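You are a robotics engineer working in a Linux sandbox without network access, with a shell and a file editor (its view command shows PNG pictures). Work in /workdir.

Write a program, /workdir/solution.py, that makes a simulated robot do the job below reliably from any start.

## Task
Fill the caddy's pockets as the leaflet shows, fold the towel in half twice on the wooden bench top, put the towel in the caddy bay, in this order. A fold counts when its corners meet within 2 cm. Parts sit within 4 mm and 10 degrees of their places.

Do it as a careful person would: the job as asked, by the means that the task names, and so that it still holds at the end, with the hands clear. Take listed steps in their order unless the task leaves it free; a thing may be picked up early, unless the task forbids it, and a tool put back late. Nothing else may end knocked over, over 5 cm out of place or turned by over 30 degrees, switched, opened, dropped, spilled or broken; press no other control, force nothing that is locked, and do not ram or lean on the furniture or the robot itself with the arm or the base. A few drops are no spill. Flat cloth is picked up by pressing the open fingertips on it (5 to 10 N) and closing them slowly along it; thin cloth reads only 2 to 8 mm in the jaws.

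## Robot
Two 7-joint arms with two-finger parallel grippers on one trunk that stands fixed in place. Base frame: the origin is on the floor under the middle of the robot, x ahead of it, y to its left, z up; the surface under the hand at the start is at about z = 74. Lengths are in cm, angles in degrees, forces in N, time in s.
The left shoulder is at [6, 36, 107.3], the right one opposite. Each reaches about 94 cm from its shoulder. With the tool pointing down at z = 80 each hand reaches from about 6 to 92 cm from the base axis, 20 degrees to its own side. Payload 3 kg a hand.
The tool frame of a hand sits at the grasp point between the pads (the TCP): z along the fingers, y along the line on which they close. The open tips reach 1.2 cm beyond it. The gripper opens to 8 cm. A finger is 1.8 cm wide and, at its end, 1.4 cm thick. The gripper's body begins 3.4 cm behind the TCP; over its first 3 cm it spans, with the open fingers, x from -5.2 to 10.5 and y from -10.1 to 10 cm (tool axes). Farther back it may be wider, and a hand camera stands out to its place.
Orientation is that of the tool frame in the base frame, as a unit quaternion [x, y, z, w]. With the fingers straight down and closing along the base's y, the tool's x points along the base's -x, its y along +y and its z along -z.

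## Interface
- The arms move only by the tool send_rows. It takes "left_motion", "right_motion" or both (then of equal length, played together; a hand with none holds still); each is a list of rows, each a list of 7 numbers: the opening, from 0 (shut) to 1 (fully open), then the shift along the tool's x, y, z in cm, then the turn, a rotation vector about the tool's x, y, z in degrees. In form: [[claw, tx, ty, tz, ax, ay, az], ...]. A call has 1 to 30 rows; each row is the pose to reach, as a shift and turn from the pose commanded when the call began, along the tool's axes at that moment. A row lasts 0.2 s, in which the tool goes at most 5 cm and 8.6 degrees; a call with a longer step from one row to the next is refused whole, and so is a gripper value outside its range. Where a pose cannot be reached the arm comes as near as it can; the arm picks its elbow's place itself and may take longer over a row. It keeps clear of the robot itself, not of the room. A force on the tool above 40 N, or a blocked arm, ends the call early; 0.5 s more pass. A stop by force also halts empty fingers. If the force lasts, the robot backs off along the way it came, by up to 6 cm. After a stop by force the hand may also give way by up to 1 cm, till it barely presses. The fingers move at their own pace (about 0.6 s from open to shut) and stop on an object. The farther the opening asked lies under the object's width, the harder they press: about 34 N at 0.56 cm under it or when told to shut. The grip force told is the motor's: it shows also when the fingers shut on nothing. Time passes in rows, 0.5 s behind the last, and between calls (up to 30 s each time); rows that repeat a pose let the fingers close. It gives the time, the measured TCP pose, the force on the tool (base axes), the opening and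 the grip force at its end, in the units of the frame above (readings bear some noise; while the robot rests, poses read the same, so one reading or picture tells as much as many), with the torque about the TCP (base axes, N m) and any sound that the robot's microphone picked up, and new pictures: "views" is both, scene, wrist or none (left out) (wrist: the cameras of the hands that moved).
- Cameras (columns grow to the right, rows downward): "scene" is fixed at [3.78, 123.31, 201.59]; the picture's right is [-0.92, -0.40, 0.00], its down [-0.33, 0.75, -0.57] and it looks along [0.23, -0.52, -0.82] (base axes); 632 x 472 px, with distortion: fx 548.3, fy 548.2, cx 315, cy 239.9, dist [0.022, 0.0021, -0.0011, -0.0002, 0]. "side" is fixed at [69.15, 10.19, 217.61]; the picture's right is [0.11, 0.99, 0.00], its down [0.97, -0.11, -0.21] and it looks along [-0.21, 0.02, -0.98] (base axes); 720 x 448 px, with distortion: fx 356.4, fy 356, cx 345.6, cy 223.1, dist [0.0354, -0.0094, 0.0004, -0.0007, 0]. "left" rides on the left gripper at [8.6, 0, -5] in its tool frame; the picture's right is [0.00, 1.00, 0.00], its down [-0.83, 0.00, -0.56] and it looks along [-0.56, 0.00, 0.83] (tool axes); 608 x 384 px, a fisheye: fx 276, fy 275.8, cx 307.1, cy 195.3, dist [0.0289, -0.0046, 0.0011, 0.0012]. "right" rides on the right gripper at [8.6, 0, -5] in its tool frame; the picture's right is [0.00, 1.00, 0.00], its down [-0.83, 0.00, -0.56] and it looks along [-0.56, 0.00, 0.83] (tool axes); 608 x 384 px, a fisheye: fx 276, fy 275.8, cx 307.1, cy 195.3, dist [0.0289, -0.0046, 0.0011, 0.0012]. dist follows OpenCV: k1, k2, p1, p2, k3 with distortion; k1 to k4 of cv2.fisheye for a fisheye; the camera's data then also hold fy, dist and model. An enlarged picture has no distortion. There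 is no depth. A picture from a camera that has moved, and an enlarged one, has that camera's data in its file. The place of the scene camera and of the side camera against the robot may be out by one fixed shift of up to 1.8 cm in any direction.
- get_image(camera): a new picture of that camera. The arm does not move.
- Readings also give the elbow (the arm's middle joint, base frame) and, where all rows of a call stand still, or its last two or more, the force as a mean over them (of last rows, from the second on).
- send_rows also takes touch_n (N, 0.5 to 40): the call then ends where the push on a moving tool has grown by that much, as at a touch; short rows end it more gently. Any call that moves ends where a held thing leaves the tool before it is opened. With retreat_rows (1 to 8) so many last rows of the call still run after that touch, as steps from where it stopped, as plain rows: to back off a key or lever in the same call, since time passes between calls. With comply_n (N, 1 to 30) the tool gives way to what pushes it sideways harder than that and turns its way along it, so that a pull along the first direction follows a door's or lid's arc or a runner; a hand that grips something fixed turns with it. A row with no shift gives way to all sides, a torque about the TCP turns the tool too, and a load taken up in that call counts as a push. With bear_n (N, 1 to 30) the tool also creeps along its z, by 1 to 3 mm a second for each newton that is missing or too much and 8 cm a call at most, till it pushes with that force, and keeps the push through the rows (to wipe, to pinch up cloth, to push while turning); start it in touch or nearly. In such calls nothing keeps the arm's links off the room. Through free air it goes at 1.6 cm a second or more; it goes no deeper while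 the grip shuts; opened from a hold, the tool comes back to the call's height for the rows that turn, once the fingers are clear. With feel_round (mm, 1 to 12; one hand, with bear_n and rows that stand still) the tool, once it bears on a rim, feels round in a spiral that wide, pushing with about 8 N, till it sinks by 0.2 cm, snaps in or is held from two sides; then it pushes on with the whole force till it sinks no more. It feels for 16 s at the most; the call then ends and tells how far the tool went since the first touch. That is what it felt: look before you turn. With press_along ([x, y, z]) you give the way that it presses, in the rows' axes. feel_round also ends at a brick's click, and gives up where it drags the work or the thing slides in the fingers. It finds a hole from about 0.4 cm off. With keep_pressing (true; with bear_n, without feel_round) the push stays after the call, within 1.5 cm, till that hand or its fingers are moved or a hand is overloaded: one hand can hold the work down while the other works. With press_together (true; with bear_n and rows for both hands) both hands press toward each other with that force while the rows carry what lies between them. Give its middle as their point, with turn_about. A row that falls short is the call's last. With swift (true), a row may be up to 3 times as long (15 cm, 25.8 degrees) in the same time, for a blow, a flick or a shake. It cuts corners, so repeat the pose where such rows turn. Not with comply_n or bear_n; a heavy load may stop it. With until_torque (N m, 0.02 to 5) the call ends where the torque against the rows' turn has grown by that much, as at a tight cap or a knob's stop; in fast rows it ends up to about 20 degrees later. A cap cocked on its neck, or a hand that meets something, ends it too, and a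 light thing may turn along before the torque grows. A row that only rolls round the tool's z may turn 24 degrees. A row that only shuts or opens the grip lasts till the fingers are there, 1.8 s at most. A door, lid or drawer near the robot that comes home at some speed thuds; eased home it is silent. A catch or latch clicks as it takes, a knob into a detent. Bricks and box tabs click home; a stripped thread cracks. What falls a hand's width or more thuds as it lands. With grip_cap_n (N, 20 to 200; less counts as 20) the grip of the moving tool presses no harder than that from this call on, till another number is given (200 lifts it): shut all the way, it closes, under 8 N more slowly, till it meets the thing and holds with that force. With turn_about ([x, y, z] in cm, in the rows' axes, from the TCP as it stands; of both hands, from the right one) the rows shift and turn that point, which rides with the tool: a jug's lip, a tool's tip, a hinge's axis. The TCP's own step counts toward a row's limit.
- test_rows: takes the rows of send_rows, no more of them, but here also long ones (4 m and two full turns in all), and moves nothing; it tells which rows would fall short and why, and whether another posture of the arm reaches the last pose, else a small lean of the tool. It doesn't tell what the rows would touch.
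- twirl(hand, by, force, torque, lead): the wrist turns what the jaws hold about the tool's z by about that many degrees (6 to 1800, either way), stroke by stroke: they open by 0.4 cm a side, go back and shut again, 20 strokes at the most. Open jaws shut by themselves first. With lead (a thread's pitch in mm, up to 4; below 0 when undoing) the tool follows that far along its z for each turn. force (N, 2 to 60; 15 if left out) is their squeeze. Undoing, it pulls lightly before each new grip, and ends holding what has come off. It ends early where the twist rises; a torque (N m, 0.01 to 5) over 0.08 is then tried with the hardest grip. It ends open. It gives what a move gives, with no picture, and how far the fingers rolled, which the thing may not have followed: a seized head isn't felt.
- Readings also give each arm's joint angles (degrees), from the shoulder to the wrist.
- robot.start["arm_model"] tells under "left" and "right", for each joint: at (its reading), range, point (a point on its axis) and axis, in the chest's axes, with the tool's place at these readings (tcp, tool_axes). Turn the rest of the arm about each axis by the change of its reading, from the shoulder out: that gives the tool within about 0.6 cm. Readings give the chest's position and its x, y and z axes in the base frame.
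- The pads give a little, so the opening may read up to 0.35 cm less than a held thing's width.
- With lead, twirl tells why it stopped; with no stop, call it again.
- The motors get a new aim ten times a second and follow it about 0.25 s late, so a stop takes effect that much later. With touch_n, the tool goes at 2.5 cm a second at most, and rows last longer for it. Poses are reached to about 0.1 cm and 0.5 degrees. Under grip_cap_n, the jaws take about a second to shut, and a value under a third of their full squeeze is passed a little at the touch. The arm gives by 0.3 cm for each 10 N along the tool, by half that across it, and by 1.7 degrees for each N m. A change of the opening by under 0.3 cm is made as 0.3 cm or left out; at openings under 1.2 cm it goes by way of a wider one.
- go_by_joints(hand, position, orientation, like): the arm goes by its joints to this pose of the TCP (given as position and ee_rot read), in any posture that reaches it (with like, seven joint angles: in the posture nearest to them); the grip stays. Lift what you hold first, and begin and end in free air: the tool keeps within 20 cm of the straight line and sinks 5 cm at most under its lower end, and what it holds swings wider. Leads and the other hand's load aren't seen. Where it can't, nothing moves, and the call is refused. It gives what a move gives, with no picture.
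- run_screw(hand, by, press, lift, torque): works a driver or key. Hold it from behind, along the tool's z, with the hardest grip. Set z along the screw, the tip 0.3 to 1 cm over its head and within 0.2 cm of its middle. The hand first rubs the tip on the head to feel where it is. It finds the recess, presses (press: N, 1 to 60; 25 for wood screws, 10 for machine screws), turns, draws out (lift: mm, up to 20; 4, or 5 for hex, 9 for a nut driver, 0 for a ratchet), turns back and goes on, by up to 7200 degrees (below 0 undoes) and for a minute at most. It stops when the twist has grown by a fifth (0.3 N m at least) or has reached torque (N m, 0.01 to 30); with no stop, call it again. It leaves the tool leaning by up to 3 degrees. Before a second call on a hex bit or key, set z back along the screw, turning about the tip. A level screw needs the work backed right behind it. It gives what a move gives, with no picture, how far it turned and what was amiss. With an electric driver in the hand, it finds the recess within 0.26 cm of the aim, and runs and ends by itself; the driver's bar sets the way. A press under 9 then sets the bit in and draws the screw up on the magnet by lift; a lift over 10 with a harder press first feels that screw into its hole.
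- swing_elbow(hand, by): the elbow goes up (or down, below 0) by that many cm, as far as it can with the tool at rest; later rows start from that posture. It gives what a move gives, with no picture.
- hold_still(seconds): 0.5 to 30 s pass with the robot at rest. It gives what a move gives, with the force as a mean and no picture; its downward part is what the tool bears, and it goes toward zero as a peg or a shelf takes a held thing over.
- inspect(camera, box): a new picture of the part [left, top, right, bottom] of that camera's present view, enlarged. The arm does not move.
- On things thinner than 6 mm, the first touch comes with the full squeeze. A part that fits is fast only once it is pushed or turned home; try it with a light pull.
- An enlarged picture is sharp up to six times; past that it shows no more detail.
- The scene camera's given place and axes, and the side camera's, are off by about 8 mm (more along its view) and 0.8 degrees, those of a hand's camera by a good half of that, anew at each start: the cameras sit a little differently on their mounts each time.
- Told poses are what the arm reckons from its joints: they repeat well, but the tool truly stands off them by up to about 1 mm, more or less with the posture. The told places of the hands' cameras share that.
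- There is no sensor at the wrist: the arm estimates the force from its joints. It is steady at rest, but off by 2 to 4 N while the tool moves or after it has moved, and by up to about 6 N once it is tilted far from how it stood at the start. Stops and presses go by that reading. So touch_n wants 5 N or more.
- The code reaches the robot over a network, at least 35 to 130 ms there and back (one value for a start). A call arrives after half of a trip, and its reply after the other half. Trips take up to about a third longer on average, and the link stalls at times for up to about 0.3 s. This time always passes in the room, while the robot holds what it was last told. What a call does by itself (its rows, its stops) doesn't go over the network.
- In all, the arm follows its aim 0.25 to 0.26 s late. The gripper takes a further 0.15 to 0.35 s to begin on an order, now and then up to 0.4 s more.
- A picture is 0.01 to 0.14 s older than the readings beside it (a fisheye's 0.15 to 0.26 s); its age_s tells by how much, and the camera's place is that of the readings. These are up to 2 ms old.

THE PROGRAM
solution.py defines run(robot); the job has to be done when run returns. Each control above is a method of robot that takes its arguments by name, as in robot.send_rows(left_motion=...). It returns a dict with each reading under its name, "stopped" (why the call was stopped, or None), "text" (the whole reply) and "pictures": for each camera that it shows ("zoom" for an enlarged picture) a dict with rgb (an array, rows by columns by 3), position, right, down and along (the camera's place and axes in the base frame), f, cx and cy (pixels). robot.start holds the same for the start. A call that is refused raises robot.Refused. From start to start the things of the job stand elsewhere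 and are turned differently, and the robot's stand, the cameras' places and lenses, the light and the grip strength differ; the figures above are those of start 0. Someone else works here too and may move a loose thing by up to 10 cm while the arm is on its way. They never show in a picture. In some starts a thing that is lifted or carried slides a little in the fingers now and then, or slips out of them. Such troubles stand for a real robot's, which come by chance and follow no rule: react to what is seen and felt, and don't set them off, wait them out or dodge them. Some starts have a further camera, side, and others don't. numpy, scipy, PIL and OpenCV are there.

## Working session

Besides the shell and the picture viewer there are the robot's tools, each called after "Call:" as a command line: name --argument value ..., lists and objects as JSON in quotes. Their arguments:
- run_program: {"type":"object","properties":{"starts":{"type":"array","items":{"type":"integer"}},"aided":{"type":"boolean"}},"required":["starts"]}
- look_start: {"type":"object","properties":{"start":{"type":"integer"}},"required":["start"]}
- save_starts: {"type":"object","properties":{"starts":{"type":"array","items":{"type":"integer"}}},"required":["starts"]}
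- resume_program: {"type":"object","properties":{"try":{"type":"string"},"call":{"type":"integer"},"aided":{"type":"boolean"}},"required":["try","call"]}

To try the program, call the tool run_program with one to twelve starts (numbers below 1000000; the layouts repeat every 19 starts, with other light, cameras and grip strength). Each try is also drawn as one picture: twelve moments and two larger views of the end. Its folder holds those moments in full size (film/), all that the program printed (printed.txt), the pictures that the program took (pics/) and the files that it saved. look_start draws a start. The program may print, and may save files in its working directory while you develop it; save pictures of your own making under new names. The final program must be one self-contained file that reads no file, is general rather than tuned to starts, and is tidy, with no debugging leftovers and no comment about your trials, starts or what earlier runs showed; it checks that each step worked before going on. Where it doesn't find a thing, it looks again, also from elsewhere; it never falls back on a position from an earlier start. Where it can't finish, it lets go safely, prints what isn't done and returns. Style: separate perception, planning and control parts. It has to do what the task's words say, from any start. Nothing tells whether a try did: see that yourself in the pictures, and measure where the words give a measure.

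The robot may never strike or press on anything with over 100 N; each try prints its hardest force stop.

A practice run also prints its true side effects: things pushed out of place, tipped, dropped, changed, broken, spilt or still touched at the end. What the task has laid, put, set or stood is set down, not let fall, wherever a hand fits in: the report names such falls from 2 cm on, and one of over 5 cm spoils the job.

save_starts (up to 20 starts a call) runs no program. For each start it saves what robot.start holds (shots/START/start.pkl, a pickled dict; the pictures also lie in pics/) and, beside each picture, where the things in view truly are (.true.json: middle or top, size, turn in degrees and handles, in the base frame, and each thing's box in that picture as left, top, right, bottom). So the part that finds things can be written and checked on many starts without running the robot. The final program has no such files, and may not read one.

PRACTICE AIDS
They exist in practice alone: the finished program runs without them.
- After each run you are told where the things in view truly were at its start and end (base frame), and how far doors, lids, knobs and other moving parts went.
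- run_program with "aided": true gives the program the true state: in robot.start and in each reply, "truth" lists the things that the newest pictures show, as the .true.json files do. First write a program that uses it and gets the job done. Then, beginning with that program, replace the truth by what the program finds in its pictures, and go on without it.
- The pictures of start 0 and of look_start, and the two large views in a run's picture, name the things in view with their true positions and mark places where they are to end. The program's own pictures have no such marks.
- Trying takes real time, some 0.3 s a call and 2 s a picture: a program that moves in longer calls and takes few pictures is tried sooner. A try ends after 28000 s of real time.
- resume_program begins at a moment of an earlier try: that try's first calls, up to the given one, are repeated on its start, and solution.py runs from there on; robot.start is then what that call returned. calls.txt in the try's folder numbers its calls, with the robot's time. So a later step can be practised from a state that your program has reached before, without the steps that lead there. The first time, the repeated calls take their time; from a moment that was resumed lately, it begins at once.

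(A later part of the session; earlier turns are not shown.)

```bash
cd /workdir && ls && wc -l src/*.py && cat src/h_towel.py
```

```text
__pycache__
build.py
cam.py
crop.py
dev.py
e1.py
e2.py
e3.py
ed.py
ex.py
kin.py
lf.py
lg.py
mk.sh
mont.py
old
pics
queue.txt
r_d1.py
r_d2.py
r_run.py
r_t1.py
r_t2.py
r_t3.py
r_x.py
runs
shots
solution.py
src
start0
t1.py
t10.py
t11.py
t12.py
t13.py
t14.py
t15.py
t16.py
t17.py
t18.py
t19.py
t2.py
t20.py
t21.py
t22.py
t23.py
t24.py
t25.py
t26.py
t27.py
t28.py
t29.py
t3.py
t30.py
t31.py
t4.py
t5.py
t6.py
t7.py
t8.py
t9.py
tab.py
tw.py
v
variant.txt
   132 src/a_head.py
   155 src/b_models.py
   287 src/c_view.py
   390 src/d_find.py
   223 src/d_towel.py
   316 src/e_plan.py
   175 src/e_towel.py
   129 src/f_control.py
   254 src/g_parts.py
   569 src/h_towel.py
     5 src/z_run.py
  2635 total


# ======================================================================================
# Control: looking at the towel and handling it
# ======================================================================================

class Cloth:
    """The hands' ways with the towel. Places are told from the bench's near edge and the caddy's left wall."""

    def __init__(self, arms, scene):
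        self.arms, self.scene, self.sweeper = arms, scene, {}
        self.relief = self.wall = None
        self.edges = []         # the bench's edge, as each view showed it

    # ---- looking

    @property
    def edge(self):
        return np.median(self.edges)

    def view_from(self, target, yaw, slant, distance):
        self.arms.go('left', self.raised('left', 18), viewpoint('left', target, yaw, slant, distance), opening=OPEN)
        return self.arms.look('left')

    def prepare(self):
        """Calibrate the left camera on the caddy, and map what stands around the towel."""
        arms, scene, views = self.arms, self.scene, []
        arms.go('right', self.raised('right', 22), PARKING['right'])
        for spot, *angles in (((0, 38, 0), 0, 20, 42), ((0, 6, 0), 20, 20, 38), ((0, 2, 2), -70, 35, 32),
                              ((2, 2, 2), -170, 12, 32), ((0, 45, 0), -110, 20, 40)):
            views.append(self.view_from(scene.caddy(spot), *angles))
            if len(views) == 1:
                balance_colours(views[0])
        scene.move_caddy(calibrate(views[:4], scene.caddy, scene.parts, inertia=60))
        scene.leaflet = find_leaflet(views, scene.caddy) or scene.leaflet
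        map_benches(views, scene)
        towel = ndimage.binary_dilation(sum(find_towel([view], scene.caddy).mask for view in views[::4]), iterations=12)
        scene.clutter &= sample(np.float32(towel), cells_at(GROUND)) < 0.5
        self.note_caddy(scene.caddy)
        self.edges = find_bench_edge(views, self.wall + 5, self.wall + 45)
        if not self.edges:
            raise Stuck("the bench's edge was not found")
        LOG('prepared', np.round(self.edges, 1), scene.caddy, arms.mounts['left'].error, 'leaflet', scene.leaflet, 'wall', self.wall)  # DEV

    def note_caddy(self, pose):
        self.scene.move_caddy(pose)
        self.relief = Relief(self.scene, clutter_height=4.2)
        self.wall = pose(np.array([(-15.3, 14.2, 0), (15.3, 14.2, 0)]))[:, 1].max()

    def check_caddy(self):
        """Look whether the caddy is still where it was."""
        view = self.view_from(self.scene.caddy((0, 2, 0)), 0, 20, 38)
        caddy, share = refit_caddy([view], self.scene.caddy, self.scene.parts)
        if share < 0.3:
            caddy, share = refit_caddy([view], spot_caddy(view) or caddy, self.scene.parts, WIDE_SEARCH)
        LOG('caddy', caddy.p - self.scene.caddy.p, round(share, 2))  # DEV
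        if share >= 0.3:
            self.note_caddy(caddy)

    def see(self, hand, height=0.0):
        view = self.arms.look(hand)
        outline = find_towel([view], self.scene.caddy, height)
        SHOW(self.arms, view, outline)  # DEV
        return outline

    def survey(self, y=22, yaws=(0, -90), height=0.0):
        """The towel's outline as the left camera shows it from some sides."""
        if self.arms.reply['time_s'] > getattr(self, 'cap', 1e9): raise Stuck('time cap')  # DEV
        views = [self.view_from(self.spot(16.5, y, 0), yaw, 18, 42) for yaw in yaws]
        self.edges += find_bench_edge(views, self.wall + 5, self.wall + 45)
        outline = find_towel(views, self.scene.caddy, height)
        SHOW(self.arms, views[0], outline)  # DEV
        return outline

    def find(self):
        """The towel's outline, wherever it lies on the bench or in the bay."""
        for y in (22, -10, 50, -35):
            outline = self.survey(y)
            if outline.area > 60:
                return outline
        raise Stuck('the towel was not found')

    # ---- handling

    def spot(self, x, y, height):
        return vec(self.edge + x, self.wall + y, TABLE + height)

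    def holds(self, *hands):
        return all(self.arms.openings[hand] == 0 and 0.06 < self.arms.width(hand) < 2.0 for hand in hands)

    def moved(self, hand, shift):
        """A hand's pose after a shift, as upright as may be."""
        pose = self.arms.pose(hand)
        return cloth_pose(hand, pose.p + shift, yaw_and_lean(hand, pose)[0])

    def raised(self, hand, height):
        pose = self.arms.pose(hand)
        return self.moved(hand, Z * (TABLE + height - pose.p[2])) if pose.p[2] < TABLE + height else pose

    def lead(self, *stations, **options):
        """Lead the hands through stations, each a pose per hand. Tells whether they got there and still hold the cloth."""
        hands = stations[0]
        return (self.arms.follow({hand: [Step(station[hand]) for station in stations] for hand in hands}, **options)
                and self.holds(*hands))

    def carry(self, hand, *poses, **options):
        return self.lead(*[{hand: pose} for pose in poses], **options)

    def stretch(self, point, span, step, most):
        """Move the left hand away from the right one, at a point, till the cloth pulls. Returns their distance, or 0."""
        slack = self.arms.force('right')
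        tr = []  # DEV
        while span < most and (self.arms.force('right') - slack)[1] < 2.5:
            span += step
            if not (self.carry('left', abreast(point, span)['left']) and self.holds('right')):
                return 0.0
            tr.append((round(float(span), 1), round(float((self.arms.force('right') - slack)[1]), 1)))  # DEV
        LOG('stretched', tr[-3:], len(tr), self.arms.width('left'), self.arms.width('right'))  # DEV
        return span - 0.8 * step

    def hover(self, pinch):
        """Bring open jaws over their place, by way of a safe height."""
        above = cloth_pose(pinch.hand, pinch.point(lift=14), pinch.yaw)
        return self.arms.follow({pinch.hand: [Step(self.raised(pinch.hand, 14)), Step(above, pinch.opening)]})

    def sweep(self, *pinches, press=7):
        """Press the finger tips down and close them along the cloth. Tells whether each hand has got it."""
        arms = self.arms
        self.sweeper.update({p.hand: np.sign(p.turn[:, 1] @ p.way) for p in pinches})
        if not (arms.follow({p.hand: [Step(p.pose(lift=5), p.opening), Step(p.pose(lift=1.4))] for p in pinches}, speed=3)
                and arms.follow({p.hand: [Step(p.pose())] for p in pinches}, speed=0.6)):
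            return False
        if not arms.follow({p.hand: [Step(rows=3), Step(p.pose(closed=1), 0.0, rows=10), Step()] for p in pinches}, bear_n=press):
            arms.follow({p.hand: [Step(opening=0.0), Step(rows=2)] for p in pinches})
        LOG('sweep', *[f'{p.hand} {p.edge[:2]} yaw {p.yaw:.0f} lean {angle_between(p.turn[:, 2], -Z):.0f} w{arms.width(p.hand)}' for p in pinches])  # DEV
        return self.holds(*[p.hand for p in pinches])

    def release(self, *hands, toward=None):
        """Open the jaws with one finger standing still, and lift the hands off.

        The cloth falls flat toward the other finger: the one that swept it in, or that on a given side.
        """
        paths = {}
        for hand in hands:
            way = unit(self.arms.pose(hand).R[:, 1] * (1, 1, 0))
            way = way * (self.sweeper.get(hand, 1) if toward is None else np.sign(way @ toward))
            way = way * (self.arms.openings[hand] == 0)
            paths[hand] = [Step(self.moved(hand, 2.5 * way), 5.0, rows=4), Step(rows=2), Step(self.moved(hand, 3 * way + 9 * Z))]
        if not self.arms.follow(paths, speed=2.2):
            self.arms.follow({hand: [Step(opening=5.0), Step(self.raised(hand, 10))] for hand in hands}, speed=2.2)

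    def withdraw(self, hand):
        """Take an empty hand out of the way; where it is hemmed in, by its joints."""
        aside = cloth_pose(hand, self.spot(10, 52 if hand == 'left' else -46, 28))
        if self.arms.go(hand, self.raised(hand, 16), aside) and not self.arms.is_wound_up(hand):
            return
        inward = unit((SHOULDERS[hand] - self.arms.pose(hand).p) * (1, 1, 0))
        self.arms.go(hand, self.arms.pose(hand).shifted(4 * inward + 6 * Z), self.moved(hand, 4 * inward + 16 * Z))
        if not (self.arms.go_by_joints(hand, aside) or self.arms.go(hand, aside)):
            raise Stuck(f'the {hand} arm is blocked')

    def put_down(self):
        """End with empty hands, the right one out of the way. What they still hold is trailed onto the bench."""
        arms = self.arms
        holder = next((hand for hand in HANDS if self.holds(hand)), None)
        if holder and arms.pose(holder).p[0] < self.edge + 8:
            arms.follow({hand: [Step(self.moved(hand, 8 * X + 6 * Z))] for hand in HANDS if self.holds(hand)}, speed=3)
        other = 'left' if holder == 'right' else 'right'
        for hand in HANDS:
            if hand != holder and arms.openings[hand] == 0:
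                self.release(hand)
        self.withdraw(other)
        if holder:
            LOG('put down', holder)  # DEV
            path = ((15, 10, 44), (20, 35, 4)) if holder == 'left' else ((14, 8, 40), (10, 8, 5))
            arms.go(holder, self.raised(holder, 14), *[cloth_pose(holder, self.spot(*point)) for point in path], speed=3)
            self.release(holder)
        if holder == 'right':
            self.withdraw('right')


# ======================================================================================
# The job, second step: the towel is spread out
# ======================================================================================

# Paths of the hands that lay the towel down: distance from the bench's near edge, height and roll.
OVER_THE_EDGE = ((7.5, 30, 0), (-1.5, 27, 12), (-1.5, 15, 12), (11.5, 7, 0), (27.5, 2, 0))
BACK_AGAIN = ((27, 32, 0), (27, 25, 0), (19, 13, 0), (7, 2.5, 0))


class Spreading:
    """Hangs the towel from two corners and draws it onto the bench, until these share a long edge."""

    def __init__(self, cloth):
        self.cloth, self.arms, self.missed = cloth, cloth.arms, []

    def misses(self, corner):
        return sum(np.linalg.norm(corner.tip - spot) < 3 for spot in self.missed)

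    def doubt(self, corner):
        """How unpromising a corner is to pinch, with the misses so far."""
        return corner.doubt + 0.8 * self.misses(corner)

    def take(self, hand, corners):
        """Pinch and lift the first of some corners that the hand can get at. Tells whether it holds."""
        cloth = self.cloth
        for corner in corners:
            step = 0.6 if self.misses(corner) % 2 else 0.2
            pinch = corner_pinch(hand, corner, cloth.relief, step)
            if pinch and cloth.hover(pinch):
                closer = cloth.see(hand).nearest(corner.tip, 2.5)
                pinch = closer and corner_pinch(hand, closer, cloth.relief, step) or pinch
                if cloth.sweep(pinch) and cloth.carry(hand, cloth.raised(hand, 7), speed=2):
                    return True
                self.missed.append(corner.tip)
                cloth.release(hand)
                return False
        return False

    def take_top_layer(self, outline):
        """Gather a ridge inside the outline with the left hand, and lift it. Tells whether it holds."""
        cloth = self.cloth
        points = (at_height(point, cloth.scene.height_under([point]) - TABLE + 0.4) for point in outline.inner_points())
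        pinches = (ridge_pinch('left', point, way, -45) for point in points for way in (X, Y))
        pinch = next((pinch for pinch in pinches if pinch.fits(cloth.relief)), None)
        if pinch and cloth.hover(pinch):
            if cloth.sweep(pinch, press=5) and cloth.carry('left', cloth.raised('left', 7), speed=2):
                return True
            cloth.release('left')
        return False

    def locate_tip(self, hand, holder, swing):
        """Let the towel hang from one hand before the other one's camera. Returns where its lowest tip is, or None."""
        arms, cloth = self.arms, self.cloth
        top = cloth.spot(14, min(-4, 20 - cloth.wall), TIP_HEIGHT + 42)
        lookout = sideways(hand, at_height(top, TIP_HEIGHT + 5), -62, 20)
        lookout = lookout.shifted(-20 * unit(lookout.R[:, 2] * (1, 1, 0)))

        def look(aside):
            arms.follow({hand: [Step(lookout @ Pose(aside * Y), OPEN), Step(rows=2)]})
            view = arms.look(hand)
            TIPSHOW(arms, view, spot_tips(view, top))  # DEV
            return view

        if not cloth.carry(holder, cloth.raised(holder, 54), sideways(holder, top, -55, swing), speed=3.5):
            return None
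        arms.go(hand, cloth_pose(hand, lookout.p + 8 * X), opening=OPEN)     # from a stretched arm, the shoulder doesn't wind up
        lowest = min([spot[2] for spot in spot_tips(look(0), top)], default=0)
        top = top - Z * max(lowest - TABLE - TIP_HEIGHT, 0)
        if not cloth.carry(holder, sideways(holder, top, -55, swing), speed=2):
            return None
        return find_tip([look(aside) for aside in (0, 9, -9)], top)

    def take_tip(self, hand, tip):
        """Clamp a hanging tip from below. Tells whether the hand holds it."""
        arms, pose = self.arms, sideways(hand, tip, -100, 20)
        if arms.go(hand, pose @ Pose((4, 0, -10))) and arms.go(hand, pose @ Pose((4, 0, 0)), pose, speed=2):
            arms.follow({hand: [Step(opening=0.0, rows=5), Step(rows=2)]})
        TIPSHOW(arms, arms.look(hand), [tip])  # DEV
        LOG('took', hand, arms.width(hand), 'length %.1f' % max(np.linalg.norm(tip - arms.pose(h).p) for h in HANDS), min((np.round(pose.inv()(c), 1).tolist() for c in TOWEL(arms)), key=np.linalg.norm) if TOWEL(arms) is not None else '')  # DEV
        if self.cloth.holds(hand):
            return True
        arms.follow({hand: [Step(opening=OPEN, rows=2), Step(pose @ Pose((4, 0, 0))), Step(pose @ Pose((4, 0, -12)))]}, speed=3)
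        return False

    def hang_by_diagonal(self):
        """Pass the towel from hand to hand by its lowest tip, until they hold opposite corners. Tells whether they do."""
        arms, cloth = self.arms, self.cloth
        holder, hand = HANDS
        for attempt in range(6):
            tip = self.locate_tip(hand, holder, -30 * (attempt % 2))
< truncated lines 351-354 >
...tinue
            length = np.linalg.norm(tip - arms.pose(holder).p)
            point = at_height(tip, 54)
            if not cloth.lead({'right': sideways('right', point, -45), 'left': sideways('left', point + 0.8 * length * Y, -45)}, speed=3):
                return False
            if length > 38 or attempt > 3:
                return True
            arms.follow({holder: [Step(opening=OPEN, rows=3), Step(rows=2), Step(arms.pose(holder) @ Pose(-12 * Z))]})
            holder, hand = hand, holder
        return False

    def lay(self, path=OVER_THE_EDGE):
        """Stretch the towel and draw it onto the bench along a path. Returns how far the hands are apart, or 0.

        By its diagonal, the towel is laid with its right tip over the bay.
        """
        arms, cloth, start = self.arms, self.cloth, self.cloth.spot(8.5, 0, 34)
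        span = np.clip(np.linalg.norm(arms.pose('left').p - arms.pose('right').p) - 2, 23, 42)
        if not cloth.lead({hand: cloth.raised(hand, 12) for hand in HANDS}, abreast(start, span), speed=4):
            return 0.0
        span = cloth.stretch(start, span, 1.2, 45)
        if span < 28:
            return 0.0
        y = 38 - span if span > DIAGONAL else 22 - span / 2
        *in_the_air, touching, end = (abreast(cloth.spot(x, y, height), span, roll) for x, height, roll in path)
        end = {hand: pose.shifted(Z * max(cloth.relief.lift_needed(pose(hand_points(0))) - 0.4, 3 * (pose.p[1] < cloth.wall)))
               for hand, pose in end.items()}
        cloth.lead(*in_the_air, speed=3.5)
        return span * (cloth.holds(*HANDS) and cloth.lead(touching, end, speed=2.5))

    def change_to_long_edge(self):
        """From the laid diagonal, move the left hand to the corner that shares a long edge with the right hand's.

        If that corner's half of the towel lies underneath, the towel is turned over first. Tells whether the hand holds it.
        """
        arms, cloth = self.arms, self.cloth
        for way in (X, -X):
            tip = arms.pose('left').p
            cloth.release('left', toward=way)
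            outline = cloth.survey(22, yaws=(-90,))
            partners = sorted((corner for corner in outline.corners if leads_to(outline, corner, arms.pose('right').p)), key=self.doubt)
            LOG('choice', partners)  # DEV
            if partners:
                return any(self.take('left', partners) for _ in range(2))
            ends = [corner for corner in [outline.nearest(tip, 7)] if corner and way is X]
            if not (any(self.take('left', ends) for _ in range(2)) and self.lay(BACK_AGAIN) > DIAGONAL):
                return False
        return False

    def lay_out(self):
        """Lay the towel out from both hands. If they hold its diagonal, go on with a long edge."""
        span = self.lay()
        if span > DIAGONAL:
            span = self.change_to_long_edge() and self.lay()
        if span:
            self.cloth.release(*HANDS, toward=X)
        elif not self.cloth.holds('left'):
            self.cloth.release('right', toward=X)

    def takeable(self, edge):
        return all(self.misses(corner) < 2 and corner_pinch(hand, corner, self.cloth.relief)
                   for hand, corner in zip(HANDS, (edge.left, edge.right)))

    def run(self, lay_again=False):
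        """Spread the towel out and return the pinches for its first fold."""
        cloth, lays = self.cloth, 0
        for count in range(1, 21):
            outline = cloth.find()
            edge = flat_edge(outline)
            pinches = edge and not lay_again and edge.midline_pinches(cloth.relief)
            if pinches:
                return pinches
            edge = next(filter(self.takeable, long_edges(outline)), None)
            LOG('round', self.arms.reply['time_s'], edge and (edge.left, edge.right), len(long_edges(outline)))  # DEV
            lays = lays + 1 if edge and lays < 3 and not is_folded(outline) else 0
            if lays:
                if self.take('right', [edge.right]) and self.take('left', [edge.left]):
                    self.lay_out()
                elif cloth.holds('right'):
                    cloth.release('right')
            else:
                corners = [] if is_folded(outline) or count % 5 == 0 else sorted(outline.corners, key=self.doubt)
                if (self.take('left', corners) or self.take_top_layer(outline)) and self.hang_by_diagonal():
                    self.missed = []
                    self.lay_out()
            cloth.put_down()
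            lay_again = False
        raise Stuck('the towel could not be spread out')


# ======================================================================================
# The job, last steps: the towel is folded twice and laid in the bay
# ======================================================================================

class Folding:
    """Each fold is made by lifting the towel along the fold's line and drawing it over the bench's near edge."""

    def __init__(self, cloth):
        self.cloth, self.arms = cloth, cloth.arms

    def measure(self, y, near, height):
        outline = self.cloth.survey(y, height=height)
        sheet = Sheet(outline, near) if outline.area > 100 else None
        REL(self.arms, f'{sheet} area {outline.area:.0f}')  # DEV
        return sheet

    def fold_lengthwise(self, pinches):
        """Make the first fold with both hands. Tells whether the towel was laid down."""
        arms, cloth = self.arms, self.cloth
        if not (all(cloth.hover(pinch) for pinch in pinches) and cloth.sweep(*pinches)):
            cloth.release(*HANDS)
            return False
        span = np.linalg.norm(arms.pose('left').p - arms.pose('right').p) - 0.8
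        y = 21.5 - span / 2

        def at(x, height):
            return abreast(cloth.spot(x, y, height), span)

        if not cloth.lead({hand: cloth.raised(hand, 8) for hand in HANDS}, at(10, 18), speed=3):
            return False
        span = cloth.stretch(cloth.spot(10, y, 18), span, 0.6, span + 4) if self.taut else span + 0.8
        if span:
            cloth.lead(at(-2.5, 18), at(-3, 7), speed=2.5)
        if not (span and cloth.holds(*HANDS) and cloth.lead(at(1.5, 3.5), at(13.5, 3.2), at(17.5, 2.2), speed=2)):
            return False
        cloth.release(*HANDS, toward=X)
        return True

    def fold_across(self, strip):
        """Make the second fold with the left hand. Tells whether the towel was laid down.

        A first pinch on the crease raises both layers into a tent, whose faces the jaws then clamp nearer the middle.
        """
        arms, cloth = self.arms, self.cloth
        pinch = ridge_pinch('left', strip.spot(0, 1) - 0.1 * strip.across, -strip.along, 0)
        if not (pinch.fits(cloth.relief) and cloth.hover(pinch) and cloth.sweep(pinch)
                and cloth.carry('left', cloth.raised('left', 5.5), speed=1.0)):
            cloth.release('left')
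            return False

        def astride(height):
            return cloth_pose('left', at_height(strip.middle + 2.3 * strip.across, height), pinch.yaw)

        arms.follow({'left': [Step(opening=OPEN, rows=5), Step()]})
        arms.go('left', cloth.raised('left', 7), astride(7), astride(TIP + 0.4), speed=1.2)
        arms.follow({'left': [Step(opening=0.0, rows=8), Step()]})
        LOG('clamped', arms.width('left'))  # DEV

        def over(x, height, yaw=-90, roll=0):
            return cloth_pose('left', cloth.spot(x, 31, height), yaw, roll=roll)

        if not (cloth.holds('left')
                and cloth.carry('left', cloth.raised('left', 21), over(6.5, 21, -45), over(-2.5, 21), speed=2, spin=5)
                and cloth.carry('left', over(-2.5, 13), over(7.5, 5), over(16.5, 3.3, roll=22), over(21.5, 2.4, roll=22), speed=2)):
            return False
        cloth.release('left', toward=X)
        return True

    def pat(self, packet):
        """Brush the packet's open corner outward and press it flat."""
        arms, cloth, outward = self.arms, self.cloth, -unit(packet.along + packet.across)

        def at(inside, height):
            return cloth_pose('left', at_height(packet.spot(-1, -1) - inside * outward, TIP + height), heading(outward) - 180)

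        arms.go('left', cloth.raised('left', 12), at(4, 10), at(4, 3), opening=0.0)
        if arms.go('left', at(3.5, 1.5), at(1.6, 1.2), speed=0.6):
            arms.follow({'left': [Step(rows=8)]}, bear_n=5)
        arms.go('left', cloth.raised('left', 8), speed=2)
        arms.set_jaws('left', OPEN)

    def slide(self, packet, spine):
        """Press the open finger tips on the packet and slide it till it lies along x with its spine's middle at a point."""
        arms = self.arms

        def on(spine, along, height):
            return cloth_pose('left', at_height(spine - 7.5 * along, TIP + height), heading(along) + 90)

        start = packet.spot(1, 0), packet.along
        if (arms.follow({'left': [Step(self.cloth.raised('left', 14)), Step(on(*start, 10), 7.0), Step(on(*start, 2))]})
                and arms.go('left', on(*start, 0.5), speed=0.6) and arms.follow({'left': [Step(rows=4)]}, bear_n=6)):
            goal = on(spine + 0.4 * unit(spine - start[0]), X, arms.pose('left').p[2] - TABLE - TIP)
            arms.follow({'left': [Step(goal), Step()]}, speed=1.0, spin=4, bear_n=6)
        arms.go('left', self.cloth.raised('left', 10), speed=2)

    def jut_out(self, packet):
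        """Slide the packet till its open end juts out over the bench's near edge. Returns it as it then lies, or None."""
        cloth, length = self.cloth, packet.size[0]
        for _ in range(3):
            self.slide(packet, cloth.spot(length - OVERHANG, 34.5, 0))
            packet = self.measure(30, X, 0.5)
            LOG('jut', packet and round(cloth.edge + length - packet.spot(1, 0)[0], 2), round(cloth.edge, 2))  # DEV
            if not packet or (abs(cloth.edge + length - OVERHANG - packet.spot(1, 0)[0]) < 0.5 and abs(heading(packet.along)) < 5):
                return packet
        return None

    def scoop(self, y):
        """Pass one finger under what juts out from the bench at y, and clamp it by its faces. Tells whether the hand holds it."""
        arms, cloth = self.arms, self.cloth

        def at(x, height, opening=OPEN, **lean):
            return scoop_pose(vec(cloth.edge + x, y, TABLE + height), opening, **lean)

        way_in = [cloth_pose('left', vec(cloth.edge + 14, y, TABLE + 18), 90), at(9.5, 14, tilt=0, pitch=25), at(1.5, 8, pitch=25), at(-3.7, 2)]
        under = arms.go('left', cloth.raised('left', 18), *way_in, opening=OPEN, speed=3, spin=6)
        under = under and arms.go('left', at(-3.7, -1.3), at(-0.6, -3.6), speed=1.2)
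        if under and arms.follow({'left': [Step(at(-0.6, -2.4, 7.0), 7.0, rows=3), Step(at(-0.9, -0.5, 4.0), 4.0, rows=5), Step(),
                                           Step(at(-0.4, 0.5, 0.4), 0.0, rows=7), Step(rows=2)]}) and cloth.holds('left'):
            LOG('scooped', arms.width('left'), arms.reply['left_joint angles'])  # DEV
            hang = cloth_pose('left', vec(cloth.edge + 12, y, TABLE + 24), 90, SCOOP_PITCH)
            return cloth.carry('left', at(4, 10, 0.4, pitch=25), at(12, 22, 0.4, tilt=0, pitch=25), hang, speed=2, spin=5)
        arms.set_jaws('left', OPEN)
        arms.go('left', *[pose for pose in way_in[::-1] if pose.p[2] > arms.pose('left').p[2]], speed=2, spin=6)
        return False

    def stow(self, packet):
        """Lift the packet by its open end and draw it over the caddy's near wall into the bay. Tells whether it was laid there."""
        cloth, caddy = self.cloth, self.cloth.scene.caddy
        packet = self.jut_out(packet)
        if not (packet and self.scoop(packet.spot(-0.8, 0)[1])):
            return False

        def over(x, height, roll=0):
            return cloth_pose('left', caddy((x, 4.5, height)), heading(caddy.R[:, 0]) - 90, SCOOP_PITCH, roll)

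        if not (cloth.carry('left', over(-12, 24), over(-19, 24), speed=2.5, spin=6)
                and cloth.carry('left', over(-19, 16), over(-9, 8), over(1, 4.5, 12), over(5.5, 3.2, 12), speed=2)):
            return False
        cloth.release('left', toward=X)
        return True


class TowelWork:
    """Folds the towel and lays it in the bay. What turns out untidy is spread out and done again, with less strictness."""

    def __init__(self, cloth):
        self.cloth, self.spreading, self.folding = cloth, Spreading(cloth), Folding(cloth)
        self.leniency = 1.0

    def is_neat(self, sheet, size, notch):
        return sheet is not None and sheet.is_like(size, 0.7 * self.leniency, notch * self.leniency)

    def fold_once(self):
        """Returns the strip that the first fold makes of the towel, or None."""
        for misses in range(3):
            pinches = self.spreading.run(lay_again=misses == 2)
            LOG('SPREAD', self.cloth.arms.reply['time_s']); NAME(self.cloth.arms); self.cloth.cap += 200  # DEV
            laid = self.folding.fold_lengthwise(pinches)
            self.cloth.put_down()
            if laid:
                strip = self.folding.measure(22, Y, 0.15)
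                return strip if self.is_neat(strip, STRIP, 1.6) else None
        return None

    def fold_again(self, strip):
        """Returns the packet that the second fold makes of a strip, or None."""
        for _ in range(3):
            laid = self.folding.fold_across(strip)
            self.cloth.put_down()
            if laid:
                packet = self.folding.measure(30, X, 0.5)
                if self.is_neat(packet, PACKET, 1.3):
                    self.folding.pat(packet)
                    packet = self.folding.measure(30, X, 0.5)
                return packet if self.is_neat(packet, PACKET, 1.3) else None
            strip = self.folding.measure(22, Y, 0.15)
            if not self.is_neat(strip, STRIP, 1.6):
                break
        return None

    def stow(self, packet):
        """Tells whether a packet was laid in the bay and is still neat."""
        for _ in range(3):
            self.cloth.check_caddy()
            laid = self.folding.stow(packet)
            self.cloth.put_down()
            if laid:
                self.cloth.check_caddy()
                packet = self.folding.measure(-10, X, 1.1)
                return self.is_neat(packet, PACKET, 1.4) and lies_in_bay(packet, self.cloth.scene.caddy)
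            packet = self.folding.measure(30, X, 0.5)
            if not self.is_neat(packet, PACKET, 1.4):
                break
        return False

    def run(self):
        """Tells whether the towel lies folded in the bay in the end."""
        for self.leniency in (1.0, 1.0, 1.1, 1.2, 1.4, 1.7):
            strip = self.fold_once()
            packet = strip and self.fold_again(strip)
            if packet and self.stow(packet):
                return True
            LOG('REDO')  # DEV
            self.cloth.check_caddy()
        return False
```

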